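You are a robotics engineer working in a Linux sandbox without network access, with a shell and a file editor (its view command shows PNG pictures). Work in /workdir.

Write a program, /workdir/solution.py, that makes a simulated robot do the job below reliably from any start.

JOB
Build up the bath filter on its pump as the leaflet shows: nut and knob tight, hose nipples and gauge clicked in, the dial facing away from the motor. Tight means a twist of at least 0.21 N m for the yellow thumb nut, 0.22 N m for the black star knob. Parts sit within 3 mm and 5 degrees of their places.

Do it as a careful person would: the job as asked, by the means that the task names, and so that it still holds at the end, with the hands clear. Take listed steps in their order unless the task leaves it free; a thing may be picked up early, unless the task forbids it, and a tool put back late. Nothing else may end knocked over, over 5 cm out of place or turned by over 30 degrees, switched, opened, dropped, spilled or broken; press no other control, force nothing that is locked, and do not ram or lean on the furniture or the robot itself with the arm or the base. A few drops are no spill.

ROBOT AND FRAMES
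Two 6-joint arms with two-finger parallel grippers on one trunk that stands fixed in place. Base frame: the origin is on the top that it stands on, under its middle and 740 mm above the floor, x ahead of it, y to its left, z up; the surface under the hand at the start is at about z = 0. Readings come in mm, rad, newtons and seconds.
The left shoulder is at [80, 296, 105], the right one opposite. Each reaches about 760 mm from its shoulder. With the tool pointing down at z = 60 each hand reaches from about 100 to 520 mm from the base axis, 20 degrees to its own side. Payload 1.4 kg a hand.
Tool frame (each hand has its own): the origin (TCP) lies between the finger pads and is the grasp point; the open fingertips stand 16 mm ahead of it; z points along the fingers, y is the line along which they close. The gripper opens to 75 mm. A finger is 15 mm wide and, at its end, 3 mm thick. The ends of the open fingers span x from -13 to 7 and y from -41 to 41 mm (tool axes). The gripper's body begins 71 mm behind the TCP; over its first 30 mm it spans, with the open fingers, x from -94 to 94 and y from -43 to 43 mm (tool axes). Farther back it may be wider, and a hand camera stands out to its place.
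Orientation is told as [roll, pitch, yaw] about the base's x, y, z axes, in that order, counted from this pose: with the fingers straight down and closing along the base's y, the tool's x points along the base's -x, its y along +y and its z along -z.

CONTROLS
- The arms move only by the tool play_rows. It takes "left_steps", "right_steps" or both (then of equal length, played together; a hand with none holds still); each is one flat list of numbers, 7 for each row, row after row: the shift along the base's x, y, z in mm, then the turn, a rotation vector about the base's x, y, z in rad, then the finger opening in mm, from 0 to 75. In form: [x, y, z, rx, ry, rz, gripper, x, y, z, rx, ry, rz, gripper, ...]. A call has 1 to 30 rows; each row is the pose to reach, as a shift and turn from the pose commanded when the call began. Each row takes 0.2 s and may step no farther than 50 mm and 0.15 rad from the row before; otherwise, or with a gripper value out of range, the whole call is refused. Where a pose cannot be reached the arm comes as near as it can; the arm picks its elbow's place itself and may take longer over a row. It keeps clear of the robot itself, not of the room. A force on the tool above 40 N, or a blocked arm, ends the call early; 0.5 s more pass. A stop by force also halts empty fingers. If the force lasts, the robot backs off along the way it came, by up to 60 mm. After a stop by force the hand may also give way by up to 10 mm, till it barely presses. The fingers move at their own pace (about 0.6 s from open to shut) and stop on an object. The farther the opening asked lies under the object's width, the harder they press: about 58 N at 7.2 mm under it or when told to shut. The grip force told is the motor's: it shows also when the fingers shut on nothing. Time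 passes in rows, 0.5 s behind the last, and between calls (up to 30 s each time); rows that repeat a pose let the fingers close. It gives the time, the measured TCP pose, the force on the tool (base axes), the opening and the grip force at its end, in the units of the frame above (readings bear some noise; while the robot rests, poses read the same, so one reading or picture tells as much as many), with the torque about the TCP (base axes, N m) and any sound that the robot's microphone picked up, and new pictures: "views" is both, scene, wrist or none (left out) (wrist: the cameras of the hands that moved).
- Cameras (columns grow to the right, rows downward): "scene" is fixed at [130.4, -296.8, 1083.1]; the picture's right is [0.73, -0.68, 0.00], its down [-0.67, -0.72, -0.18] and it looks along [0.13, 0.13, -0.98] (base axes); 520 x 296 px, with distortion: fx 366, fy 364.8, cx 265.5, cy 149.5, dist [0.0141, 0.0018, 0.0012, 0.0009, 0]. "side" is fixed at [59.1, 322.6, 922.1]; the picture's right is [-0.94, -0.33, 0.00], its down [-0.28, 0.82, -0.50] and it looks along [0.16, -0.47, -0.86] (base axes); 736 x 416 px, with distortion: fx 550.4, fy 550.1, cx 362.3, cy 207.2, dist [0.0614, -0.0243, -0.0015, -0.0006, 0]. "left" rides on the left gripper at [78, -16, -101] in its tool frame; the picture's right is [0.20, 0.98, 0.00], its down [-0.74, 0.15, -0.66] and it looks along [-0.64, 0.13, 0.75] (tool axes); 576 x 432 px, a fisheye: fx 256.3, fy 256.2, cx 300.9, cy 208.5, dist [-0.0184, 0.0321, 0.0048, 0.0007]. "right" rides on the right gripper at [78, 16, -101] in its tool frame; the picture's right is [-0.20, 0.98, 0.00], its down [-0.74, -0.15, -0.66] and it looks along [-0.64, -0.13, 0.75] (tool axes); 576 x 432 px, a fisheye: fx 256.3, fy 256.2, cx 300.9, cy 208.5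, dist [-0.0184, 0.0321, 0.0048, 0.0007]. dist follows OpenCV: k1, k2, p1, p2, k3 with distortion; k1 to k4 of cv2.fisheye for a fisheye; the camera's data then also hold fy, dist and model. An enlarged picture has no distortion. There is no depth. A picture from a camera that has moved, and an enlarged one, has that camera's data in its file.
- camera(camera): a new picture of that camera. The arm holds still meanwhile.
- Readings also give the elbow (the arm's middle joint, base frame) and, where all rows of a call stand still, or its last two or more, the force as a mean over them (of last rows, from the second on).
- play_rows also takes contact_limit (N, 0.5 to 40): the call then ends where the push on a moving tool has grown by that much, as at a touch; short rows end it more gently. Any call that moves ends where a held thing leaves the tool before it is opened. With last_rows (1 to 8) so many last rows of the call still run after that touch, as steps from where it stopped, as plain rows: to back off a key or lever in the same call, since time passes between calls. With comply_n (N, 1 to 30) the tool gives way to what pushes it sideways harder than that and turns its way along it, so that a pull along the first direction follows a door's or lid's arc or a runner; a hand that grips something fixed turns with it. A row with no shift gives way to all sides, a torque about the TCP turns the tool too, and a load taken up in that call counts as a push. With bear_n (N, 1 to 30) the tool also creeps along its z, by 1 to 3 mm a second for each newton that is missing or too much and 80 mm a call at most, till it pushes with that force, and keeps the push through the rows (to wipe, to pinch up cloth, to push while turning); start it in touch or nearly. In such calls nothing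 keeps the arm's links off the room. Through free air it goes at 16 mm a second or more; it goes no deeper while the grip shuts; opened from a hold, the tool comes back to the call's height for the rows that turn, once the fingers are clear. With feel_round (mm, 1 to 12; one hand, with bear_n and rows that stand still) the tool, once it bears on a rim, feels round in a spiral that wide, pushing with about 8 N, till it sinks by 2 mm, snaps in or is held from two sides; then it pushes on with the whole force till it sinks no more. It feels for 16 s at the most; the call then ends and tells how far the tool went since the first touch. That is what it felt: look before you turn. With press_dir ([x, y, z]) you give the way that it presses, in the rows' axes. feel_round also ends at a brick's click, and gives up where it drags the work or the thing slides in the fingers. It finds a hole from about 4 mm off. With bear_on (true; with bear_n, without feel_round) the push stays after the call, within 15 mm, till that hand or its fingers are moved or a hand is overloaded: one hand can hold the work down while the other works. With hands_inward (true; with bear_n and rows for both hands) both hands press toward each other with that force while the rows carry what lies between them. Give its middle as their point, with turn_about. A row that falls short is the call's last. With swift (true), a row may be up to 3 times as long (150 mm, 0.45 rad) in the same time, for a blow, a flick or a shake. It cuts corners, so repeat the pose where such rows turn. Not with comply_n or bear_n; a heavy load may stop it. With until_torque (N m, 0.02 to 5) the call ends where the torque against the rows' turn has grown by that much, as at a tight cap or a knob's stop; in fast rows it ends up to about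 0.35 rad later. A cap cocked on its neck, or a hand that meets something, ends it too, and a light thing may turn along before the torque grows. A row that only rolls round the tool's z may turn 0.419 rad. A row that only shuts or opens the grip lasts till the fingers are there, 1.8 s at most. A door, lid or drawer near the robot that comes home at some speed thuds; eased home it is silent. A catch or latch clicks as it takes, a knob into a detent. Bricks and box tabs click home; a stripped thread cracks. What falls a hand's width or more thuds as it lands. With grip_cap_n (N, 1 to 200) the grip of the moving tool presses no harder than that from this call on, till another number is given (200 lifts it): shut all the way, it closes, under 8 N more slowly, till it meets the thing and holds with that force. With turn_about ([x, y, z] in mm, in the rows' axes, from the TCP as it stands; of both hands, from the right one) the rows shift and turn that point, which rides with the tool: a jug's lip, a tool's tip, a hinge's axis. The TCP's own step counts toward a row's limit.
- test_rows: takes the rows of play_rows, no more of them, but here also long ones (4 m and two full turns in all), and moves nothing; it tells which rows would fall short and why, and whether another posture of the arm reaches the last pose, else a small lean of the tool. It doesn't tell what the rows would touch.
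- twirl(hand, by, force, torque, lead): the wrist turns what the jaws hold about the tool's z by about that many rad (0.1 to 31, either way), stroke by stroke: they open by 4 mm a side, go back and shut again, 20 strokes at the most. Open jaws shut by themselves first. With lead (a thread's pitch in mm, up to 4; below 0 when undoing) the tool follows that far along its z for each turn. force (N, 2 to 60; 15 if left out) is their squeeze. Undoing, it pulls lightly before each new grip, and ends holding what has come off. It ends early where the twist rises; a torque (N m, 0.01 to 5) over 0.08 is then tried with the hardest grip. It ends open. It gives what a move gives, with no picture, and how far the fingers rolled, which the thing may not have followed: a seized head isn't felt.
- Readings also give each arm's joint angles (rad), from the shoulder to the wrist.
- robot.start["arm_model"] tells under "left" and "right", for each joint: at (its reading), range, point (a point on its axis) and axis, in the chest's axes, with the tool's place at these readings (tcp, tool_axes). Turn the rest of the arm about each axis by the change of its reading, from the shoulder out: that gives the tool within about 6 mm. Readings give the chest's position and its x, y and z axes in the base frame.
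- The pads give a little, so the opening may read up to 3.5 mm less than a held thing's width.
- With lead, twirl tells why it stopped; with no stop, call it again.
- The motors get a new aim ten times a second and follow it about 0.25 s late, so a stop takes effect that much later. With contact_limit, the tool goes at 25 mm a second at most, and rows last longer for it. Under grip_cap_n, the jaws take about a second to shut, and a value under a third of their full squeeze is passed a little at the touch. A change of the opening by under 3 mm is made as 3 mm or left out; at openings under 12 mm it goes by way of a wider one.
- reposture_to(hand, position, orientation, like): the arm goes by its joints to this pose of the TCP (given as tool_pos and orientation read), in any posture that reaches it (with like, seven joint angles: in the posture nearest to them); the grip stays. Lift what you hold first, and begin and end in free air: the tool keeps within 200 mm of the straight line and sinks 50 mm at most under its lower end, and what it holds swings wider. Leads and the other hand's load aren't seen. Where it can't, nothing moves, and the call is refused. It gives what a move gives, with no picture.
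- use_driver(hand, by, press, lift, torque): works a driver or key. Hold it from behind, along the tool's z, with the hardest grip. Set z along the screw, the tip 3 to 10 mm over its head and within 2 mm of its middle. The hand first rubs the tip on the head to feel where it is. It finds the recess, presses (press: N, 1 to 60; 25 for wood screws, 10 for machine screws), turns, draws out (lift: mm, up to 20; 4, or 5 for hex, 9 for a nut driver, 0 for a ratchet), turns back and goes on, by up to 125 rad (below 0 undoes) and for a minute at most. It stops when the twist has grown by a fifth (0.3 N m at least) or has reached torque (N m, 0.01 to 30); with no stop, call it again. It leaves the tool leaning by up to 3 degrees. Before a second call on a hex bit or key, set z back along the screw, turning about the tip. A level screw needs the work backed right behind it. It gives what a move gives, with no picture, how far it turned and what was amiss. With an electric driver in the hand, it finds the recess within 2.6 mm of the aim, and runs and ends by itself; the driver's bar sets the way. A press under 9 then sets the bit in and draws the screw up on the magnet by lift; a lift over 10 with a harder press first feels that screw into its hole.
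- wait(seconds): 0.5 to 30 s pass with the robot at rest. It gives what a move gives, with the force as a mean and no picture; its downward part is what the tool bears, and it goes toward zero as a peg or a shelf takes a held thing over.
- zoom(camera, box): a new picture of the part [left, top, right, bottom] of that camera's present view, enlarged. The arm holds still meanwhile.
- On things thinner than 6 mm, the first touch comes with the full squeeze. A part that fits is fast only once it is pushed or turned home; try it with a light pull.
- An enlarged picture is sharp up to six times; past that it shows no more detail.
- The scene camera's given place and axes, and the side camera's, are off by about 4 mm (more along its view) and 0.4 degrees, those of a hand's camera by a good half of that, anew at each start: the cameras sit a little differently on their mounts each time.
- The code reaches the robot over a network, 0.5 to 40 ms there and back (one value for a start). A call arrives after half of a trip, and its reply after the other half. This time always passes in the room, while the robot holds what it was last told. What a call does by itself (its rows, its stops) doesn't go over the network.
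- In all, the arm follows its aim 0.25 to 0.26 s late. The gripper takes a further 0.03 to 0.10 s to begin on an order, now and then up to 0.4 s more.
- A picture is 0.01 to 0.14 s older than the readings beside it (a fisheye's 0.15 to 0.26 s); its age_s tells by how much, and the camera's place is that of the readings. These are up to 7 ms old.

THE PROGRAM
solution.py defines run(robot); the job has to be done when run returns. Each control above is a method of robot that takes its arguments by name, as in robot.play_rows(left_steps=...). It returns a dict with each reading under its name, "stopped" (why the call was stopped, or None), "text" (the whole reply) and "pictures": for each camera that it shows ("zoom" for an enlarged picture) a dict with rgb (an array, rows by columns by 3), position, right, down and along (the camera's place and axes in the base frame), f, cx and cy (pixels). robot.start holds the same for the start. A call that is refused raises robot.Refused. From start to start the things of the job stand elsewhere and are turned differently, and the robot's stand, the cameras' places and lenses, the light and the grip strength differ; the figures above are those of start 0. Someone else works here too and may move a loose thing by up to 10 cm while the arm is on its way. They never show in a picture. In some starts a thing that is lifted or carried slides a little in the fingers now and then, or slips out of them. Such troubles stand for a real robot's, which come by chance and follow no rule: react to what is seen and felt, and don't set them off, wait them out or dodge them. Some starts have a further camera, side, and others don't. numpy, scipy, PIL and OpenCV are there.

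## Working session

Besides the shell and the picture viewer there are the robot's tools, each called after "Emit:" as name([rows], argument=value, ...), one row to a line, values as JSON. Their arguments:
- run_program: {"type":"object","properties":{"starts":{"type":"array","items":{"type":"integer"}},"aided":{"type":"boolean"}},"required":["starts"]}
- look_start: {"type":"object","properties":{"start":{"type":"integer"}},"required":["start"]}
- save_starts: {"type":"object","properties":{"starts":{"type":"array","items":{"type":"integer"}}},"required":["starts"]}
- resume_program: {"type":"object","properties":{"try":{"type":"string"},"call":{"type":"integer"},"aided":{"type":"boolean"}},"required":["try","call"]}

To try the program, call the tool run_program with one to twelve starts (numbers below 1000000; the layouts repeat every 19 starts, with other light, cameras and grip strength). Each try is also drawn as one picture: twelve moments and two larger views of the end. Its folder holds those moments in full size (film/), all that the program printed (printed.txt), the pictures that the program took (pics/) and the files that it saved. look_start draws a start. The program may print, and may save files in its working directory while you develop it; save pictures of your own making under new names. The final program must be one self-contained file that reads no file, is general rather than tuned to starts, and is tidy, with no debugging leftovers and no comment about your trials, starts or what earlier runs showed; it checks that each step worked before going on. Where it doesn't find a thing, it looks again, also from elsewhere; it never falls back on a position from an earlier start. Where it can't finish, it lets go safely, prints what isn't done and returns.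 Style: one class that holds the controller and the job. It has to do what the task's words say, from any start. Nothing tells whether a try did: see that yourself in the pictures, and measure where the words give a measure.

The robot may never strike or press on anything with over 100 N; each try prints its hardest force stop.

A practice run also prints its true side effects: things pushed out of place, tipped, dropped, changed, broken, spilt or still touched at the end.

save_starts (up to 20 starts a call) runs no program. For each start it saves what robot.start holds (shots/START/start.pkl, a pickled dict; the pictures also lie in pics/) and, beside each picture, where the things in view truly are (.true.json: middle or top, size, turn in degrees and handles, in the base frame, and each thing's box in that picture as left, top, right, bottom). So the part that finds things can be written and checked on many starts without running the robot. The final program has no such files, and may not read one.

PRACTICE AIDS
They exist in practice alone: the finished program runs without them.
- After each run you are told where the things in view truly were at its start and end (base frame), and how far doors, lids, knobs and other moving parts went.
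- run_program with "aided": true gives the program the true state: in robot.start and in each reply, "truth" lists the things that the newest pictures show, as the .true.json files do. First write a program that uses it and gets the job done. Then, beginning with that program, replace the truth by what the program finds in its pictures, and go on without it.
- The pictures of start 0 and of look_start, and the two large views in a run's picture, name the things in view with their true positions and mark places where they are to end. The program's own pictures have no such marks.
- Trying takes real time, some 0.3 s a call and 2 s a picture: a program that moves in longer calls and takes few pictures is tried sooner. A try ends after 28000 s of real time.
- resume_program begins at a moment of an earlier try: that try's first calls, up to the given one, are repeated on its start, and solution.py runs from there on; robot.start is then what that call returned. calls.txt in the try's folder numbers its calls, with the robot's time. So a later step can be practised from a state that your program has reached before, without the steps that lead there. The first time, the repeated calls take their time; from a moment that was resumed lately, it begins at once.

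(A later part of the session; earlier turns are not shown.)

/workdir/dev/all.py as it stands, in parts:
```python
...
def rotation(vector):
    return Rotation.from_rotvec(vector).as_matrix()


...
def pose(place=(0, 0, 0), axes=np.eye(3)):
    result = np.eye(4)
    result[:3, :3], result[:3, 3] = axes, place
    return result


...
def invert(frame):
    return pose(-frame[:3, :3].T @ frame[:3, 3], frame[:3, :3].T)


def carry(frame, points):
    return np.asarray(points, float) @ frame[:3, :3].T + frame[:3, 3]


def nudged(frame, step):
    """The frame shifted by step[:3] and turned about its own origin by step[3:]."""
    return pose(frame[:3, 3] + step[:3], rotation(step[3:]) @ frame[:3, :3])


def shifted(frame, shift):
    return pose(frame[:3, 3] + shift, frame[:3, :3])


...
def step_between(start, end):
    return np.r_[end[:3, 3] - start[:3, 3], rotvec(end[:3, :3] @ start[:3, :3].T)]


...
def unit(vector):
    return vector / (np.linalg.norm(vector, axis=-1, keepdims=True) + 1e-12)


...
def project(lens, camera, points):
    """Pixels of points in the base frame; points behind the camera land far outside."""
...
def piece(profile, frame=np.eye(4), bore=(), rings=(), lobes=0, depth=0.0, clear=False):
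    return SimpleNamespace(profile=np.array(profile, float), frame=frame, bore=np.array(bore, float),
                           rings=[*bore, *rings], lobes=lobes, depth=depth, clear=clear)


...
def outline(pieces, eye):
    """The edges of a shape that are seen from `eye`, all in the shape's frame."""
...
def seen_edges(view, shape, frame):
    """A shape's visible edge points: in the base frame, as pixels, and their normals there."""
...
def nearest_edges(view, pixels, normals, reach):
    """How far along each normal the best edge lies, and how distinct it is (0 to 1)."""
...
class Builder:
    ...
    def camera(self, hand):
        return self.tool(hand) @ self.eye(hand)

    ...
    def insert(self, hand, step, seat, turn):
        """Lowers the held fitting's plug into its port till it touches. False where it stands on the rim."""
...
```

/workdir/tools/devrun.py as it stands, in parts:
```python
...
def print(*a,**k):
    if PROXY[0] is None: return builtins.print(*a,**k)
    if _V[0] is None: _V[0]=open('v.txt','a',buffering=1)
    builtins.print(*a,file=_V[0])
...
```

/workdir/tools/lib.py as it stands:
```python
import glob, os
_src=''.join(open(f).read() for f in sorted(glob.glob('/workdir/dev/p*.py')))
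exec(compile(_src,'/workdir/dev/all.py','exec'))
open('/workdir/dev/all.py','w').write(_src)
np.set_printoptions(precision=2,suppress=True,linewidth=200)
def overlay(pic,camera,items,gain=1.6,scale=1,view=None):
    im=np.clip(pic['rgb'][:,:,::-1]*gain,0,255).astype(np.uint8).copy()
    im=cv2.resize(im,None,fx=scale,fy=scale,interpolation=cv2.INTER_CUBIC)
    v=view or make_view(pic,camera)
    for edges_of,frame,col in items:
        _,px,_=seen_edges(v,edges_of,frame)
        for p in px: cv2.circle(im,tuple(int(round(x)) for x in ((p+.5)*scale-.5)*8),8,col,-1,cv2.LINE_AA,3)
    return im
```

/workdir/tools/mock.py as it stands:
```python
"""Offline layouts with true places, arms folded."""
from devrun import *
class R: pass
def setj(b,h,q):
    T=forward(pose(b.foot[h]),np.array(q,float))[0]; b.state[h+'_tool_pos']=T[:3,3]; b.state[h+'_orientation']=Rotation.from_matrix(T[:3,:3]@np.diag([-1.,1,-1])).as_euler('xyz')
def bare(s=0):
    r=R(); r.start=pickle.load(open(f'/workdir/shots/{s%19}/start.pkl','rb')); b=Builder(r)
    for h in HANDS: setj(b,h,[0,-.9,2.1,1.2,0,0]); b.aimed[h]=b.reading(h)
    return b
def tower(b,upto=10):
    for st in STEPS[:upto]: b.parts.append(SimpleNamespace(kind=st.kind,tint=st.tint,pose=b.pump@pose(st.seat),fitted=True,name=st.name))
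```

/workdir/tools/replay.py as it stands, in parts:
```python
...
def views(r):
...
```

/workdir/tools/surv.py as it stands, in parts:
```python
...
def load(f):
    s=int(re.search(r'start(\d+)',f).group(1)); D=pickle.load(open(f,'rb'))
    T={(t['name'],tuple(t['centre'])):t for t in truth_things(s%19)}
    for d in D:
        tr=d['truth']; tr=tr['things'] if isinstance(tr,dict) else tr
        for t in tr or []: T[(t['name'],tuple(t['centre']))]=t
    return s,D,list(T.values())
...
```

```bash
cd /workdir; grep -n "witness\|WIT" runs/027_start24/v.txt | cut -c1-150; grep -n "witness\|WIT" runs/027_start22/v.txt | cut -c1-150;  grep -n "witness" runs/027_start37/v.txt | cut -c1-150
```

```text
29:   [82] fit19 witness gauge step [ 2.61 -1.18  2.06] [-1.13 -1.64 -0.29] sup 0.54 n 183 sur 1.3
30:WIT gauge right 30 sight [-0.18 -0.88 -0.44] tip off [-0.31 -2.85  2.06] sd [0.09 0.31 0.15] turn [-1.91  0.56 -0.29] sup 0.54 n 183 | believed vs 
33:   [87] fit22 witness gauge step [ 0.72 -1.48  2.55] [-1.91 -0.72  0.2 ] sup 0.51 n 150 sur 1.2
34:WIT gauge right 30 sight [-0.89 -0.13 -0.44] tip off [-1.18 -1.15  2.55] sd [0.35 0.07 0.15] turn [-1.28  1.59  0.2 ] sup 0.51 n 150 | believed vs 
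70:   [159] fit41 witness nipple step [-0.13 -3.12 -7.56] [2.54 0.73 4.62] sup 0.84 n 148 sur 3.1
71:WIT blue nipple right 32 sight [ 0.04 -0.9  -0.43] tip off [ 1.54 -2.72 -7.56] sd [0.07 0.67 0.31] turn [1.77 1.96 4.62] sup 0.84 n 148 | believed 
74:   [164] fit44 witness nipple step [ 0.83 -5.8  -8.26] [ 1.99  1.62 -5.01] sup 0.80 n 138 sur 3.8
75:WIT blue nipple right 32 sight [ 0.35 -0.84 -0.42] tip off [ 3.76 -4.49 -8.26] sd [0.37 0.87 0.45] turn [ 0.83  2.43 -5.01] sup 0.80 n 138 | believ
172:   [348] fit95 witness nipple step [ 5.42 -2.63 -6.06] [ 0.68 -0.73  1.31] sup 0.81 n 144 sur 2.9
173:WIT red nipple left 32 sight [-0.33  0.84 -0.44] tip off [-1.64  5.79 -6.06] sd [0.21 0.52 0.27] turn [0.1  0.99 1.31] sup 0.81 n 144 | believed v
176:   [353] fit98 witness nipple step [ 2.22  2.14 -6.07] [ 0.79 -0.84 -1.68] sup 0.68 n 174 sur 2.3
177:WIT red nipple left 32 sight [-0.78 -0.02 -0.63] tip off [-3.08  0.24 -6.07] sd [0.64 0.06 0.55] turn [ 0.11  1.15 -1.68] sup 0.68 n 174 | believe
52:   [139] fit26 witness gauge step [11.44  5.42  5.35] [ 8.25 -9.64 -1.21] sup 0.63 n 143 sur 5.9
53:WIT gauge right 30 sight [-0.46 -0.77 -0.44] tip off [ -3.47 -12.17   5.35] sd [0.17 0.3  0.17] turn [-12.69   0.16  -1.21] sup 0.63 n 143 | believ
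56:   [144] fit29 witness gauge step [4.96 0.87 5.6 ] [ 2.3  -4.74  0.3 ] sup 0.52 n 148 sur 2.9
57:WIT gauge right 30 sight [-0.78  0.02 -0.63] tip off [-2.64 -4.28  5.6 ] sd [0.27 0.1  0.15] turn [-5.07  1.43  0.3 ] sup 0.52 n 148 | believed vs 
29:   [96] fit19 witness gauge step [4.87 0.28 0.84] [-0.48 -0.28 -1.14] sup 0.63 n 154 sur 1.7
33:   [101] fit22 witness gauge step [ 0.41 -0.17  2.86] [-1.11 -1.34  0.1 ] sup 0.61 n 149 sur 1.1
84:   [230] fit47 witness nipple step [ 4.86  3.63 -6.88] [ 0.72  0.36 -3.6 ] sup 0.81 n 145 sur 3.2
88:   [236] fit50 witness nipple step [-1.76  4.75 -6.75] [-0.18  0.34 -2.27] sup 0.67 n 142 sur 2.9
125:   [320] fit69 witness nipple step [ 5.16  3.47 -6.82] [ 0.53  1.14 -4.58] sup 0.76 n 138 sur 3.4
129:   [326] fit72 witness nipple step [-2.04  6.33 -7.22] [ 0.37  0.91 -1.78] sup 0.71 n 165 sur 3.3
```

```bash
cd /workdir; python3 - <<'E'
import cv2,numpy as np
T=[]
for r,k in (('24',19),('24',41),('24',95),('22',26),('37',47),('37',19)):
    im=cv2.imread(f'runs/027_start{r}/f{k:03d}.jpg'); print(im.shape); T.append(cv2.resize(im,(520,520)))
cv2.imwrite('view/a.png',np.vstack([np.hstack(T[:3]),np.hstack(T[3:])]))
E
```

```text
(576, 576, 3)
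(576, 576, 3)
(576, 576, 3)
(576, 576, 3)
(576, 576, 3)
(576, 576, 3)
```

View /workdir/view/a.png

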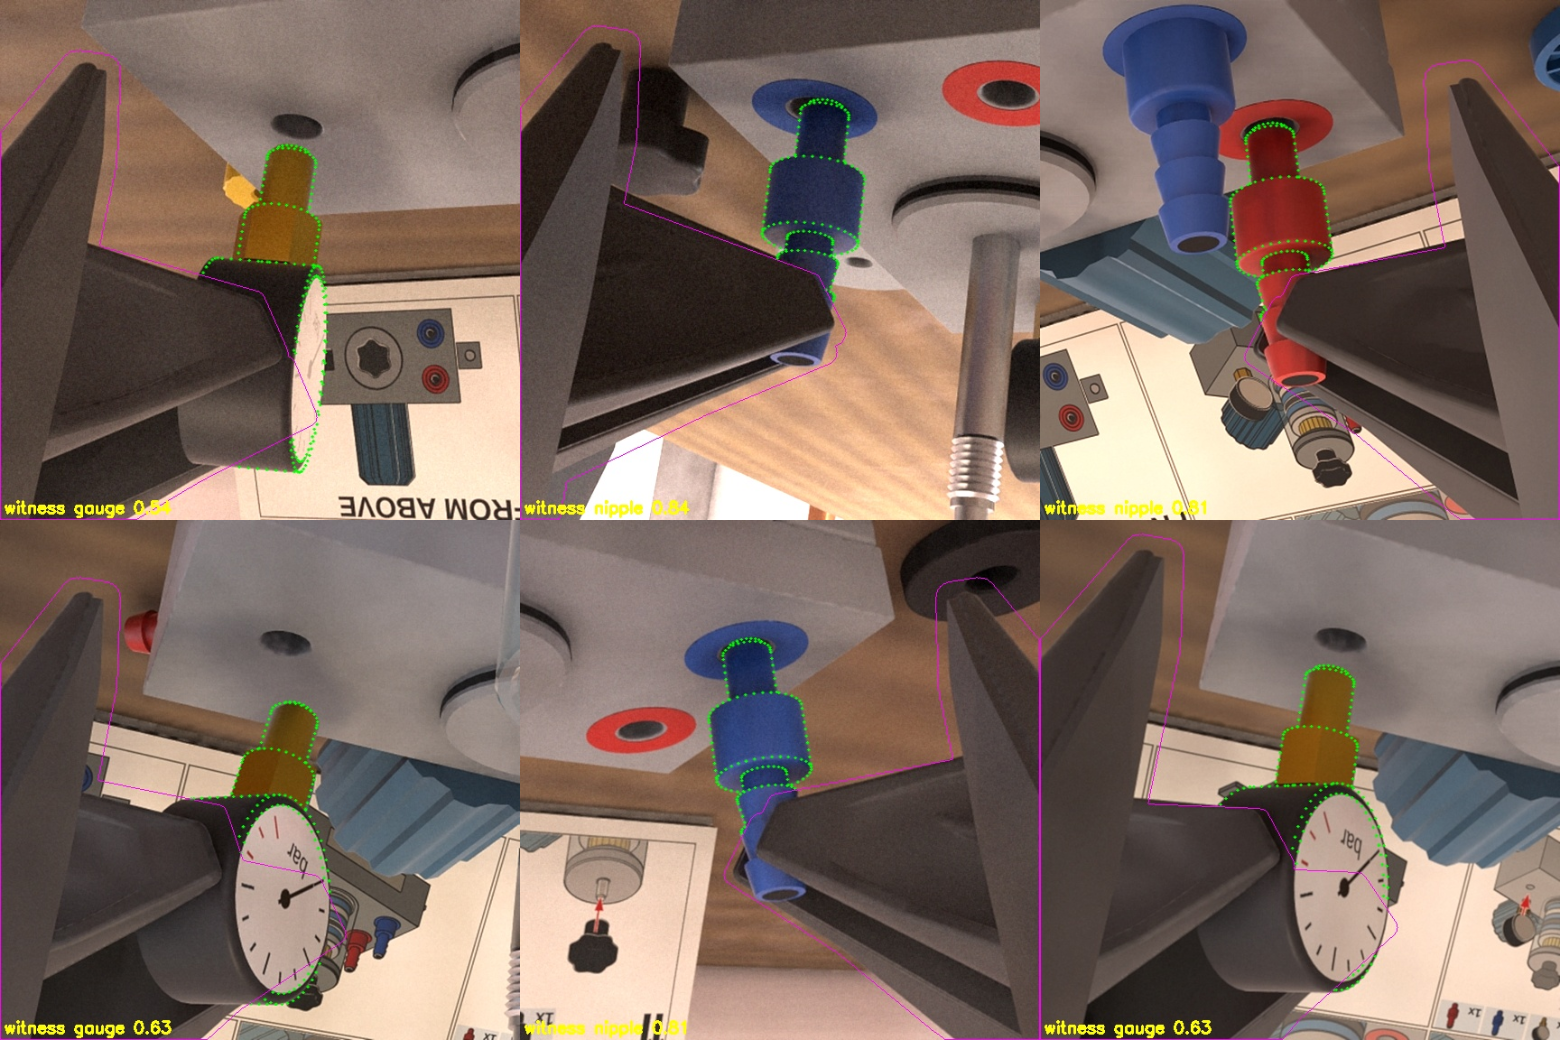

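```bash
cd /workdir; sed -n 60,100p runs/027_start37/v.txt | cut -c1-170; python3 - <<'E'
import json,glob
for f in glob.glob('/workdir/shots/0/pics/*scene*.true.json'):
    for t in json.load(open(f))['things']:
        if 'nipple' in t['name'] or 'gauge' in t['name']: print({k:v for k,v in t.items() if k!='box'})
E
```

```text
   [160] fit33 see_loose nipple step [-1.76 -1.81 -0.64] [-0.1   0.09  0.02] sup 0.71 n 248 sur 1.4
   [163] fit34 see_loose nipple step [-0.47 -0.3   0.5 ] [-0.07  0.09  0.06] sup 0.66 n 243 sur 0.8
  [169] t=216 pick -> True
  [175] t=225 put_down -> None
PLAN blue nipple [190.  -0.] left lean 0 cost 10.9 via [250. -30.] (2.4s)
  [180] t=235 overlook -> True
   [181] fit35 see_loose nipple step [-0.21  0.23 -0.08] [-0.02 -0.02  0.23] sup 0.61 n 241 sur 0.2
   [184] fit36 see_loose nipple step [-1.55  0.08  1.69] [-0.01  0.02  0.04] sup 0.63 n 238 sur 1.9
   [189] fit37 see_loose nipple step [-1.59 -0.98  0.35] [-0.01 -0.02 -0.26] sup 0.65 n 233 sur 0.9
  [194] t=247 pick -> True
  [199] t=253 put_down -> None
PLAN blue nipple [250. -30.] left lean 32 cost 3.0  (0.2s)
  [201] t=255 overlook -> True
   [202] fit38 see_loose nipple step [ 0.04 -0.38  0.89] [-0.02 -0.   -0.01] sup 0.57 n 241 sur 1.0
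   [205] fit39 see_loose nipple step [-0.33 -2.01  1.43] [0.02 0.07 0.26] sup 0.68 n 209 sur 2.1
   [209] fit40 see_loose nipple step [-1.64  0.08  0.11] [ 0.04  0.07 -0.5 ] sup 0.70 n 191 sur 0.9
  [214] t=268 pick -> True
   [219] fit41 see_pump  step [ 0.66 -3.49  3.26] [-0.76  0.17  0.26] sup 1.00 n 152 sur 4.1
   [220] fit42 see_load nipple step [ 0.43 -2.19  0.  ] [0.08 0.04 0.16] sup 0.85 n 54 sur 5.2
   [223] fit43 see_pump  step [ 0.49 -0.89  0.97] [-0.    0.17  0.2 ] sup 1.00 n 152 sur 2.2
   [224] fit44 see_load nipple step [ 0.16 -2.39 -0.1 ] [ 0.23 -0.2   0.39] sup 0.89 n 56 sur 5.3
  [224] t=280 aim -> 5.03
   [228] fit45 see_pump  step [ 1.01 -0.89  0.88] [ 0.13 -0.19 -0.12] sup 0.79 n 224 sur 2.3
   [229] fit46 see_pump  step [ 0.61 -0.71  0.51] [ 0.12 -0.11 -0.12] sup 0.81 n 224 sur 1.8
   [230] fit47 witness nipple step [ 4.86  3.63 -6.88] [ 0.72  0.36 -3.6 ] sup 0.81 n 145 sur 3.2
WIT blue nipple left 32 sight [-0.34  0.84 -0.43] tip off [-1.96  5.74 -6.88] sd [0.25 0.62 0.33] turn [-0.12  0.8  -3.6 ] sup 0.81 n 145 | believed vs seat [-0.33 -0.12 
   [234] fit48 see_pump  step [-1.69 -0.41 -0.99] [0.06 0.01 0.07] sup 0.88 n 214 sur 2.7
   [235] fit49 see_pump  step [-1.46 -0.22 -0.89] [0.06 0.02 0.08] sup 0.88 n 214 sur 2.4
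   [236] fit50 witness nipple step [-1.76  4.75 -6.75] [-0.18  0.34 -2.27] sup 0.67 n 142 sur 2.9
WIT blue nipple left 32 sight [-0.89  0.12 -0.43] tip off [-5.06 -0.22 -6.75] sd [0.64 0.1  0.31] turn [-0.37 -0.06 -2.27] sup 0.67 n 142 | believed vs seat [-0.33 -0.12 
  [242] t=305 insert -> True
   [245] fit51 see_pump  step [ 0.14 -0.59  0.68] [0.1  0.17 0.1 ] sup 1.00 n 164 sur 1.6
   [246] fit52 see_standing  step [0.32 0.65 0.94] [-1.02 -0.22  0.  ] sup 0.79 n 161 sur 1.9
  [246] t=308 see_standing -> 5.44
  [246] t=308 plan_turn -> left lean 10 turn 0 cost 0.1
   [249] fit53 see_pump  step [-1.04  0.63 -1.06] [ 0.09 -0.09 -0.16] sup 0.92 n 143 sur 2.4
   [250] fit54 see_standing  step [-0.25 -0.34 -2.24] [ 0.39 -1.25 -0.  ] sup 0.65 n 190 sur 2.5
  [250] t=315 see_standing -> 3.79
  [252] t=318 straddle -> 3.79
   [254] TEXT heard: snap
   [257] fit55 see_pump  step [-0.71  0.27 -0.83] [ 0.07 -0.08 -0.15] sup 0.98 n 126 sur 1.9
{'name': 'red hose nipple', 'centre': [460.0, -231.0, 9.0], 'size': [19.0, 19.0, 54.0], 'yaw': 123.0, 'tilt': 91, 'foot_top_z': [-2.0, 20.0]}
{'name': 'blue hose nipple', 'centre': [378.0, -275.0, 9.0], 'size': [19.0, 19.0, 54.0], 'yaw': -44.0, 'tilt': 91, 'foot_top_z': [-1.0, 20.0]}
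{'name': 'pressure gauge', 'centre': [402.0, -340.0, 10.0], 'size': [40.0, 20.0, 66.0], 'yaw': 56.0, 'tilt': 90, 'foot_top_z': [0.0, 20.0]}
```

```bash
cd /workdir; cat dev/p2_vision.py
```

```text
# Cameras

def camera_pose(picture):
    u, _, vt = np.linalg.svd(np.array([picture["right"], picture["down"], picture["along"]], float).T)
    return pose(picture["position"], u @ vt)


def project(lens, camera, points):
    """Pixels of points in the base frame; points behind the camera land far outside."""
    x, y, z = carry(invert(camera), np.atleast_2d(points)).T
    if lens.get("model") == "fisheye":
        radius = np.hypot(x, y) + 1e-9
        angle = np.arctan2(radius, z)
        gain = angle * np.polyval(np.r_[lens["dist"][::-1], 1], np.minimum(angle, 1.4) ** 2) / radius
        x, y = x * gain, y * gain
    else:
        x, y = np.clip([x, y] / np.maximum(z, 1.0), -8, 8)
        if lens.get("model") == "radial":
            k1, k2, p1, p2, k3 = lens["dist"]
            r2 = np.minimum(x * x + y * y, 1.5)
            gain = 1 + k1 * r2 + k2 * r2 ** 2 + k3 * r2 ** 3
            x, y = (x * gain + 2 * p1 * x * y + p2 * (r2 + 2 * x * x),
                    y * gain + 2 * p2 * x * y + p1 * (r2 + 2 * y * y))
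    return np.c_[lens["f"] * x + lens["cx"], lens.get("fy", lens["f"]) * y + lens["cy"]]


def sample(image, pixels):
    pixels = np.asarray(pixels, np.float32)
    grid = pixels if pixels.ndim == 3 else pixels[None]
    values = cv2.remap(image, grid[..., 0], grid[..., 1], cv2.INTER_LINEAR, borderMode=cv2.BORDER_REPLICATE)
    return values if pixels.ndim == 3 else values[0]


def within(image, pixels, margin=2):
    limit = np.array(image.shape[1::-1]) - 1 - margin
    return ((pixels >= margin) & (pixels <= limit)).all(-1)


def tones(rgb, blur=1.0):
    """Log brightness and two log colour ratios: edges in them hardly depend on the light."""
    r, g, b = np.log(cv2.GaussianBlur(rgb.astype(np.float32), (0, 0), blur) + 20).transpose(2, 0, 1)
    return np.dstack([(r + g + b) / 3, 1.2 * (r - b), 1.2 * (g - (r + b) / 2)])


# Shapes. A piece is a turned profile of (height, radius), with a bore or rings of the same form, or with lobes.

def piece(profile, frame=np.eye(4), bore=(), rings=(), lobes=0, depth=0.0, clear=False):
    return SimpleNamespace(profile=np.array(profile, float), frame=frame, bore=np.array(bore, float),
                           rings=[*bore, *rings], lobes=lobes, depth=depth, clear=clear)


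def bevelled(low, high, radius, bevel):
    return [(low, radius - bevel), (low + abs(bevel), radius), (high - abs(bevel), radius), (high, radius - bevel)]


def ring(centre, radius, count, lobes=0, depth=0.0):
    """Points of a level ring with their tangents."""
    angle = (np.arange(count) + 0.5) * 2 * np.pi / count
    curve = [(radius + depth * np.cos(lobes * a))[:, None] * np.c_[np.cos(a), np.sin(a), 0 * a]
             for a in (angle, angle + 1e-3)]
    return np.c_[curve[0] + centre, unit(curve[1] - curve[0])]


def line(start, end, count):
    start, end = np.array(start, float), np.array(end, float)
    share = (np.arange(count)[:, None] + 0.5) / count
    return np.c_[start + share * (end - start), np.tile(unit(end - start), (count, 1))]


def moved_edges(frame, edges):
    return np.c_[carry(frame, edges[:, :3]), edges[:, 3:] @ frame[:3, :3].T]


def inside(pieces, points):
    result = np.zeros(points.shape[:-1], bool)
    for part in pieces:
        if not part.clear:
            x, y, z = np.moveaxis(carry(invert(part.frame), points), -1, 0)
            wall = np.interp(z, *part.profile.T) + part.depth * np.cos(part.lobes * np.arctan2(y, x))
            radius = np.hypot(x, y)
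            hole = np.interp(z, *part.bore.T) + 0.05 if len(part.bore) else -1
            result |= ((z > part.profile[0, 0] + 0.05) & (z < part.profile[-1, 0] - 0.05)
                       & (radius < wall - 0.05) & (radius > hole))
    return result


def outline(pieces, eye):
    """The edges of a shape that are seen from `eye`, all in the shape's frame."""
    edges = []
    for part in pieces:
        own = []
        seen_from = carry(invert(part.frame), eye)
        for height, radius in part.profile:
            own.append(ring(UP * height, radius, int(16 + 2 * radius), part.lobes, part.depth))
        own += [ring(UP * height, radius, int(16 + 2 * radius)) for height, radius in part.rings]
        for (low, r0), (high, r1) in zip(part.profile[:-1], part.profile[1:]):
            if high - low > 2.5 and not part.lobes:
                taper = (r1 - r0) / (high - low)
                cosine = (r0 + taper * (seen_from[2] - low)) / (np.hypot(*seen_from[:2]) + 1e-9)
                if abs(cosine) < 0.95:
                    for sign in (-1, 1):
                        out = heading(bearing(seen_from) + sign * np.arccos(cosine))
                        own.append(line(r0 * out + low * UP, r1 * out + high * UP, int(2 + (high - low) / 2)))
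        edges.append(moved_edges(part.frame, np.vstack(own)))
    edges = np.vstack(edges)
    sight = unit(eye - edges[:, :3])
    rays = edges[:, None, :3] + sight[:, None] * np.geomspace(0.4, 70, 26)[:, None]
    return edges[~inside(pieces, rays).any(1)]


def hull_points(pieces):
    """Points that span each piece."""
    return [carry(part.frame, np.vstack([ring(UP * height, radius + part.depth, 16)[:, :3]
                                         for height, radius in part.profile])) for part in pieces]


# Fitting a shape to the edges in a picture

def cover(view, solids, margin=1.5):
    """Marks as hidden what the convex solids (points in the base frame) cover in the view."""
    for points in solids:
        depth = carry(invert(view.camera), points)[:, 2]
        if depth.max() < 5:
            continue
        pixels = project(view.lens, view.camera, points[depth >= 5])
        hull = cv2.convexHull(np.round(pixels).astype(np.int32))
        cv2.fillConvexPoly(view.hidden, hull, 1)
        width = 2 * margin * view.lens["f"] / max(np.median(depth), 60)
        cv2.polylines(view.hidden, [hull], True, 1, int(width + 2))


def seen_edges(view, shape, frame):
    """A shape's visible edge points: in the base frame, as pixels, and their normals there."""
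    edges = moved_edges(frame, shape(carry(invert(frame), view.camera[:3, 3])))
    pixels = project(view.lens, view.camera, edges[:, :3])
    along = unit(project(view.lens, view.camera, edges[:, :3] + 0.05 * edges[:, 3:]) - pixels)
    keep = within(view.hidden, pixels, 4) & (sample(view.hidden, pixels) == 0)
    if view.screens:
        keep &= ~blocked(view.screens, view.camera[:3, 3], edges[:, :3])
    return edges[keep, :3], pixels[keep], np.c_[along[:, 1], -along[:, 0]][keep]


def nearest_edges(view, pixels, normals, reach):
    """How far along each normal the best edge lies, and how distinct it is (0 to 1)."""
    steps = np.arange(-reach - 2, reach + 2.01, max(0.5, reach / 14))
    along = np.c_[-normals[:, 1], normals[:, 0]]
    scan = pixels[:, None] + steps[:, None] * normals[:, None]
    profile = sum(sample(view.tones, scan + side * along[:, None]) for side in (-2, 0, 2)) / 3
    slope = np.linalg.norm(np.gradient(profile, steps, axis=1), axis=2)
    peak = (slope >= np.roll(slope, 1, 1)) & (slope >= np.roll(slope, -1, 1))
    worth = peak * np.minimum(slope, 0.03 + 0.3 * slope) * np.exp(-0.5 * (steps / (0.7 * reach + 0.5)) ** 2)
    best = worth[:, 1:-1].argmax(1) + 1
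    before, top, after = (slope[np.arange(len(best)), best + k] for k in (-1, 0, 1))
    fine = np.clip(0.5 * (before - after) / np.minimum(before - 2 * top + after, -1e-9), -1, 1)
    return steps[best] + fine * (steps[1] - steps[0]), np.clip(top / view.grain - 1, 0, 2) / 2


def best_shift(view, pixels, normals, reach):
    """The shift in pixels at which most of the edge points fall on edges that run their way."""
    stride = max(1.0, reach / 24)
    if stride not in view.slopes:
        smooth = cv2.GaussianBlur(view.tones, (0, 0), 0.7 * stride)
        dy, dx = np.gradient(smooth, axis=(0, 1))
        view.slopes[stride] = np.dstack([(dx * dx).sum(2), (dx * dy).sum(2), (dy * dy).sum(2)]) * (1 + stride ** 2 / 2)
    span = np.arange(-reach, reach + 0.01, stride)
    shifts = np.stack(np.meshgrid(span, span), -1).reshape(-1, 2)
    pick = np.linspace(0, len(pixels) - 1, min(len(pixels), 140)).astype(int)
    xx, xy, yy = np.moveaxis(sample(view.slopes[stride], shifts[:, None] + pixels[pick]), -1, 0)
    nx, ny = normals[pick].T
    across = xx * nx * nx + 2 * xy * nx * ny + yy * ny * ny
    worth = np.maximum(2 * across - xx - yy, 0)
    worth = (worth / (worth + 0.03 ** 2)).mean(1) * (1 - 0.1 * (shifts ** 2).sum(1) / reach ** 2)
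    return shifts[worth.argmax()]


def fit(view, shape, guess, spread, search=0.0, reach=2.5, start=np.zeros(6)):
    """Fits a shape's pose to a view, from a guess with a 6 x 6 covariance.

    It first slides the outline by up to `search` mm and then follows edges within `reach` mm.
    """
    scale = view.lens["f"] / np.linalg.norm(guess[:3, 3] - view.camera[:3, 3])
    prior = np.linalg.inv(spread)
    result = SimpleNamespace(pose=nudged(guess, start), step=start, spread=spread, support=0.0, count=0, surprise=0.0)
    ranges = np.maximum(np.geomspace(reach, 0.4, 6) * scale, 1.5)
    for turn, span in enumerate(np.r_[[2.0] * bool(search), ranges]):
        points, pixels, normals = seen_edges(view, shape, result.pose)
        if len(points) < 15:
            result.support = 0.0
            return result
        if search and turn == 0:
            offset = normals @ best_shift(view, pixels, normals, np.ceil(search * scale))
            distinct = np.ones(len(points))
        else:
            offset, distinct = nearest_edges(view, pixels, normals, span)
        target = (pixels * normals).sum(1) + offset
        local = carry(invert(result.pose), points)
        noise = max(0.4, 0.08 * scale) * np.sqrt(max(len(points) / 40, 1))
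        for again in range(3):
            points = carry(result.pose, local)
            miss = (project(view.lens, view.camera, points) * normals).sum(1) - target
            pull = np.stack([(project(view.lens, view.camera, points + 0.01 * axis) * normals).sum(1)
                             - target - miss for axis in np.eye(3)], 1) / 0.01
            slopes = np.c_[pull, np.cross(points - result.pose[:3, 3], pull)]
            width = np.inf if search and turn == 0 else max(span / (2 + again), 0.6)
            weight = distinct / (1 + (miss / width) ** 2) ** 2 / noise ** 2
            if search and turn == 0:
                weight = weight / 25
            information = slopes.T @ (weight[:, None] * slopes) + prior
            result.step = result.step - np.linalg.solve(information, slopes.T @ (weight * miss) + prior @ result.step)
            result.pose = nudged(guess, result.step)
    result.spread = np.linalg.inv(information)
    result.count = len(points)
    result.support = float(np.mean(distinct * (np.abs(miss) < max(0.9, 0.25 * scale))))
    result.surprise = float(np.sqrt(result.step @ prior @ result.step))
    return result


def merit(found):
    return found.support - 0.002 * found.surprise ** 2


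def best_fit(view, shape, guess, spread, search, enough, tries, reach=2.5):
    """Fits from the guess, and then from poses that lie in its line of sight, till a fit has enough support."""
    centre = carry(guess, shape(carry(invert(guess), view.camera[:3, 3]))[:, :3].mean(0))
    across = np.linalg.svd((centre - view.camera[:3, 3])[None])[2][1:] @ lever(centre - guess[:3, 3])[:3]
    starts = np.random.default_rng(0).normal(0, 1.5, (tries // 2, 6)) @ np.linalg.cholesky(spread).T
    starts -= starts @ across.T @ np.linalg.solve(across @ spread @ across.T, across @ spread)
    best = fit(view, shape, guess, spread, search, reach)
    for start in np.stack([starts, -starts], 1).reshape(-1, 6):
        if best.support < enough:
            best = max(best, fit(view, shape, guess, spread, search, reach, start), key=merit)
    return best


def make_view(picture, camera):
    shades = tones(picture["rgb"])
    grain = np.median(np.linalg.norm(np.diff(shades, axis=1), axis=2))
    return SimpleNamespace(lens=picture, camera=camera, tones=shades, grain=float(np.clip(grain, 0.004, 0.012)),
                           hidden=np.zeros(shades.shape[:2], np.uint8), screens=(), slopes={})


def plan_view(shots, low, high):
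    """Joins pictures (with their camera poses) from one place into a view straight down on a piece of the bench."""
    eye = shots[0][1][:3, 3]
    camera = pose(eye, np.diag([1.0, -1.0, -1.0]))
    x, y = np.meshgrid(np.arange(low[0], high[0], PLAN_STEP), np.arange(high[1], low[1], -PLAN_STEP))
    rgb, hidden = np.zeros(x.shape + (3,), np.uint8), np.ones(x.shape, np.uint8)
    for picture, place in shots:
        pixels = project(picture, place, np.c_[x.ravel(), y.ravel(), np.zeros(x.size)]).reshape(x.shape + (2,))
        shown = within(picture["rgb"], pixels, 0)
        rgb[shown], hidden[shown] = sample(picture["rgb"], pixels)[shown], 0
    view = make_view({"rgb": rgb, "f": eye[2] / PLAN_STEP, "cx": (eye[0] - low[0]) / PLAN_STEP,
                      "cy": (high[1] - eye[1]) / PLAN_STEP}, camera)
    view.hidden = cv2.dilate(hidden, np.ones((5, 5), np.uint8))
    return view


def unproject(view, pixel, height):
    """The point at that height which a pixel of a plan view shows."""
    lens, eye = view.lens, view.camera[:3, 3]
    return eye + np.array([pixel[0] - lens["cx"], lens["cy"] - pixel[1], -lens["f"]]) * (eye[2] - height) / lens["f"]


def peaks(score, least, apart, most=40):
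    """The pixels at which a score is highest within its surroundings, the best first."""
    rows, columns = np.nonzero((score >= ndimage.maximum_filter(score, 2 * int(apart) + 1)) & (score > least))
    return np.c_[columns, rows][np.argsort(-score[rows, columns])[:most]]
```

```bash
cd /workdir; ls tools; ls runs/027_start24 | head -20; ls runs/027_start24/pics | head; cat tools/replay.py | head -50
```

```text
__pycache__
base.py
body.pkl
calls.py
dev_024
dev_026
devrun.py
ed.py
exp.py
exp2.py
fake.py
fit0.py
ins.py
kin.py
layouts.pkl
lib.py
mock.py
montage.py
part.sh
replay.py
shapefit.py
show.py
solution_dev.py
surv.py
views.py
vis0.py
calls.txt
cp110.pkl
cp284.pkl
cp52.pkl
f000.jpg
f001.jpg
f002.jpg
f003.jpg
f004.jpg
f005.jpg
f006.jpg
f007.jpg
f008.jpg
f009.jpg
f010.jpg
f011.jpg
f012.jpg
f013.jpg
f014.jpg
f015.jpg
000_left.json
000_left.png
000_right.json
000_right.png
000_scene.json
000_scene.png
000_side.json
000_side.png
001_zoom.json
001_zoom.png
import sys,glob,re; sys.path.insert(0,'/workdir/tools')
from mock import *
from PIL import Image
def views(r):
    L=pickle.load(open(f'/workdir/runs/{r}/log.pkl','rb')); log={}; st={}
    for n,name,k,rep in L['log']: st=st|rep; log[n]=(name,k,st)
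    key=lambda d:(tuple(np.round(d['position'],1)),d['cx'],d['cy'],d['f'])
    idx={key(json.load(open(j))):j[:-4]+'png' for j in glob.glob(f'/workdir/runs/{r}/pics/*zoom.json')}
    for i,f in enumerate(L['fits']):
        g=[idx[key(f['lens'])]] if key(f['lens']) in idx else []
        if not g: continue
        pic=dict(f['lens'],rgb=np.array(Image.open(g[0]).convert('RGB')))
        v=make_view(pic,f['camera']); v.hidden=np.unpackbits(f['hidden'])[:v.hidden.size].reshape(v.hidden.shape)
        v.screens=f.get('screens',()); v.hand=log[f['n']][1]['camera']
        yield i,f,v,log[f['n']][2]
```

```bash
cd /workdir; cat tools/shapefit.py | head -70; cat dev/p1_math.py | head -90
```

```text
from lib import *
import lib
_ring=lib.ring
lib.ring=lambda c,r,n,*a:_ring(c,r,60,*a)
_line=lib.line
lib.line=lambda a,b,n:_line(a,b,8)
from scipy.optimize import least_squares
def refine(make,x0,views,poses,free=None,rounds=(2.0,1.2,0.8,0.5),spread=np.array([5,5,3,.02,.02,.3]),sig=1.0):
    """joint fit of shape parameters and poses; distance from found edge points to the model outline"""
    from scipy.spatial import cKDTree
    x0=np.array(x0,float); x=x0.copy(); n=len(x); steps=np.zeros((len(views),6))
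    for reach in rounds:
        obs=[]
        for v,g,s in zip(views,poses,steps):
            P=nudged(g,s); sc=v.lens['f']/np.linalg.norm(P[:3,3]-v.camera[:3,3])
            pts,px,nr=seen_edges(v,lambda e:outline(make(x),e),P)
            off,d=nearest_edges(v,px,nr,max(2,reach*sc))
            obs.append((px,px+off[:,None]*nr,nr,d,carry(invert(P),pts)))
        # parameter sensitivities through nearest model points
        sens=[]
        for (v,g,s,o) in zip(views,poses,steps,obs):
            P=nudged(g,s); eye=carry(invert(P),v.camera[:3,3]); S=[]
            for k in range(n):
                y=x.copy(); y[k]+=0.01; E=outline(make(y),eye)
                dist,i=cKDTree(E[:,:3]).query(o[4]); d=(E[i,:3]-o[4])/0.01; d[dist>0.05]=0; S.append(d)
            sens.append(np.array(S))
        def res(z):
            out=[]
            for j,(v,g,o,S) in enumerate(zip(views,poses,obs,sens)):
                st=z[n+6*j:n+6*j+6]; loc=o[4]+np.tensordot(z[:n]-x,S,1)
                px=project(v.lens,v.camera,carry(nudged(g,st),loc))
                out+= [((px-o[1])*o[2]).sum(1)*np.sqrt(o[3]), st/spread*.3]
            return np.concatenate(out+[(z[:n]-x0)/sig*.3])
        r=least_squares(res,np.r_[x,steps.ravel()],loss='cauchy',f_scale=max(.5,reach))
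        x=r.x[:n]; steps=r.x[n:].reshape(-1,6)
    return x,[nudged(g,s) for g,s in zip(poses,steps)]
"""Builds up the bath filter on its pump, as the leaflet shows.

Lengths are in mm and angles in rad. A pose is a 4 x 4 matrix in the base frame.
"""
from types import SimpleNamespace

import cv2
import numpy as np
from scipy import ndimage
from scipy.sparse.csgraph import dijkstra
from scipy.spatial.transform import Rotation

DEG = np.pi / 180
UP = np.array([0.0, 0.0, 1.0])
HANDS = ("left", "right")
PLAN_STEP = 1.5


# Poses

def rotation(vector):
    return Rotation.from_rotvec(vector).as_matrix()


def rotvec(matrix):
    return Rotation.from_matrix(matrix).as_rotvec()


def pose(place=(0, 0, 0), axes=np.eye(3)):
    result = np.eye(4)
    result[:3, :3], result[:3, 3] = axes, place
    return result


def flat_pose(x, y, z, yaw):
    return pose((x, y, z), rotation(UP * yaw))


def invert(frame):
    return pose(-frame[:3, :3].T @ frame[:3, 3], frame[:3, :3].T)


def carry(frame, points):
    return np.asarray(points, float) @ frame[:3, :3].T + frame[:3, 3]


def nudged(frame, step):
    """The frame shifted by step[:3] and turned about its own origin by step[3:]."""
    return pose(frame[:3, 3] + step[:3], rotation(step[3:]) @ frame[:3, :3])


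def shifted(frame, shift):
    return pose(frame[:3, 3] + shift, frame[:3, :3])


def swung(frame, about, turn):
    """The frame turned by a rotation vector about a point."""
    spin = rotation(turn)
    return pose(about + spin @ (frame[:3, 3] - about), spin @ frame[:3, :3])


def step_between(start, end):
    return np.r_[end[:3, 3] - start[:3, 3], rotvec(end[:3, :3] @ start[:3, :3].T)]


def size(step):
    return np.linalg.norm(step[:3]) + 40 * np.linalg.norm(step[3:])


def lever(arm):
    """Maps a small step of a body to the step of its point that lies `arm` away."""
    result = np.eye(6)
    result[:3, 3:] = np.cross(np.eye(3), arm).T
    return result


def both(axes):
    return np.kron(np.eye(2), axes)


def unit(vector):
    return vector / (np.linalg.norm(vector, axis=-1, keepdims=True) + 1e-12)


def bearing(vector):
    return np.arctan2(vector[1], vector[0])


def heading(yaw):
    return np.array([np.cos(yaw), np.sin(yaw), 0.0])
```

```bash
cd /workdir; export OMP_NUM_THREADS=1 OPENBLAS_NUM_THREADS=1; cat > tools/calnip.py <<'E'
import sys; sys.path.insert(0,'/workdir/tools')
from replay import *
from scipy.optimize import least_squares
from scipy.spatial import cKDTree
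kind=sys.argv[1]
def make(x):
    if kind=='nipple':
        rp,ch,rc0,lp,rc,lc,rn,ln,rb,rs=x
        return [piece([(0,rc0),(ch,rp),(lp,rp)]),piece([(lp,rc),(lc,rc)]),piece([(lc,rn),(ln,rn)]),piece([(ln,rb),(41,rs)])]
    rp,ch,rc0,lp,rc,lc,dial,rd,hw,rr=x
    return [piece([(0,rc0),(ch,rp),(lp,rp)]),piece([(lp,rc),(lc,rc)]),piece([(-hw,rd),(hw,rd)],pose(dial*UP,rotation([0,np.pi/2,0])),rings=[(hw,rr)])]
x0=np.array([5.05,1.4,3.7,15.4,9.7,29.4,4.6,34,6.1,4.8] if kind=='nipple' else [5.05,1.4,3.7,15.4,7.6,28,46.5,20,9.8,18])
cases=[]
for r in sorted(glob.glob('runs/027_*')):
    W=[(f,v) for i,f,v,st in views(r[5:]) if f['who']=='witness' and f['kind']==kind]
    for a,b in zip(W[::2],W[1::2]):
        sa,sb=(unit(carry(invert(f['guess']),v.camera[:3,3])) for f,v in(a,b))
        if sa@sb<0.75 and a[0]['support']>.5 and r[-2:]!='22': cases.append((r[-2:],a,b))
print(len(cases)); x=x0.copy(); n=len(x)
D=[step_between(np.eye(4),invert(a[0]['guess'])@a[0]['pose']) for _,a,b in cases]
cur=[[f['pose'] for f,v in c[1:]] for c in cases]
extra=np.zeros((len(cases),2,3))
for reach in(1.0,0.7,0.5,0.4):
    obs=[]
    for c,Ps in zip(cases,cur):
        for (f,v),P in zip(c[1:],Ps):
            sc=v.lens['f']/np.linalg.norm(P[:3,3]-v.camera[:3,3]); pts,px,nr=seen_edges(v,lambda e:outline(make(x),e),P)
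            off,d=nearest_edges(v,px,nr,max(2,reach*sc)); loc=carry(invert(P),pts); eye=carry(invert(P),v.camera[:3,3]); S=[]
            for k in range(n):
                y=x.copy(); y[k]+=.01; E=outline(make(y),eye); dist,i=cKDTree(E[:,:3]).query(loc); dd=(E[i,:3]-loc)/.01; dd[dist>.05]=0; S.append(dd)
            obs.append((f,v,px+off[:,None]*nr,nr,d,loc,np.array(S)))
    def P(z,j,f): return shifted(f['guess']@nudged(np.eye(4),z[n+6*(j//2):][:6]),z[n+6*len(cases)+3*j:][:3])
    def res(z):
        out=[]
        for j,(f,v,t,nr,d,loc,S) in enumerate(obs):
            px=project(v.lens,v.camera,carry(P(z,j,f),loc+np.tensordot(z[:n]-x,S,1))); out.append(((px-t)*nr).sum(1)*np.sqrt(d))
        return np.concatenate(out+[z[n:n+6*len(cases)]/np.tile([9,9,9,.1,.1,.1],len(cases))*.3,z[n+6*len(cases):]*1.0,(z[:n]-x0)*.3])
    z=least_squares(res,np.r_[x,np.ravel(D),extra.ravel()],loss='cauchy',f_scale=1.0,max_nfev=12).x
    x=z[:n]; D=z[n:n+6*len(cases)].reshape(-1,6); extra=z[n+6*len(cases):].reshape(-1,2,3)
    cur=[[P(z,2*i+j,obs[2*i+j][0]) for j in(0,1)] for i in range(len(cases))]
    print(x.round(2))
for c,d,e in zip(cases,D,extra): print(c[0],d[:3].round(1),np.degrees(d[3:]).round(1),np.abs(e).max().round(1))
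E
time python3 tools/calnip.py nipple; time python3 tools/calnip.py gauge
```

```text
11
[ 4.82  1.8   2.71 15.84  9.46 29.63  4.52 34.25  6.08  5.04]
[ 4.77  1.79  2.43 16.    9.47 29.69  4.49 34.41  6.07  5.17]
[ 4.77  1.78  2.38 16.04  9.49 29.66  4.46 34.43  6.08  5.16]
[ 4.76  1.81  2.3  16.04  9.49 29.63  4.45 34.4   6.07  5.22]
20 [-0.8  0.8 -5.1] [ 1.6  1.4 -2.1] 3.7
20 [-1.6  3.  -5.5] [1.8 1.3 5.3] 1.7
21 [-0.7  0.4 -6.8] [-0.7  1.4  2. ] 1.4
24 [-1.   2.2 -5.4] [ 0.8  1.3 10.2] 2.0
28 [-0.4  1.4 -6.5] [0.4 1.4 2.5] 1.5
29 [-1.2  1.4 -6. ] [0.1 1.3 3. ] 1.8
29 [-2.  2. -5.] [ 0.6  1.9 -2.2] 2.0
31 [-2.4 -2.  -6. ] [-1.6  2.9 -3.4] 3.1
36 [-0.4  0.5 -7. ] [1.1 1.9 5.4] 1.2
37 [-1.5  3.1 -6.1] [ 0.7  1.4 -0.3] 3.3
37 [-1.1  2.6 -5.9] [-0.3  1.  -6.2] 3.2
6
[ 4.61  0.82  3.52 15.18  8.03 27.62 45.99 19.7  10.07 18.05]
[ 4.59  0.82  3.38 15.31  8.12 27.57 46.06 19.61 10.08 18.09]
[ 4.58  0.78  3.42 15.32  8.15 27.55 46.09 19.59 10.08 18.13]
[ 4.58  0.89  3.22 15.46  8.19 27.7  46.3  19.58 10.1  18.18]
21 [-0.1 -0.2  3.4] [-0.5  0.  -0.1] 0.3
23 [-1.  -1.2  2. ] [-0.7  0.3 -1. ] 0.8
24 [ 0.5 -0.3  3.3] [-1.   0.4 -0.3] 0.5
31 [-0.3 -0.4  3.2] [-0.8  0.7 -0.5] 0.1
36 [-0.8 -0.5  2.7] [-0.4  0.4  0.3] 0.7
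37 [-1.6 -1.6  1. ] [-0.2 -0.1 -0.8] 2.7
real	1m15.842s
user	1m12.572s
sys	0m2.679s

real	0m57.848s
user	0m55.864s
sys	0m1.848s
```

```bash
cd /workdir; python3 - <<'E'
import cv2,numpy as np
T=[]
for r,k in (('37',38),('37',39),('37',40),('37',42),('37',44),('37',52)):
    im=cv2.imread(f'runs/027_start{r}/f{k:03d}.jpg'); T.append(cv2.resize(im,(520,520)))
cv2.imwrite('view/a.png',np.vstack([np.hstack(T[:3]),np.hstack(T[3:])]))
E
```

```text
(no output)
```

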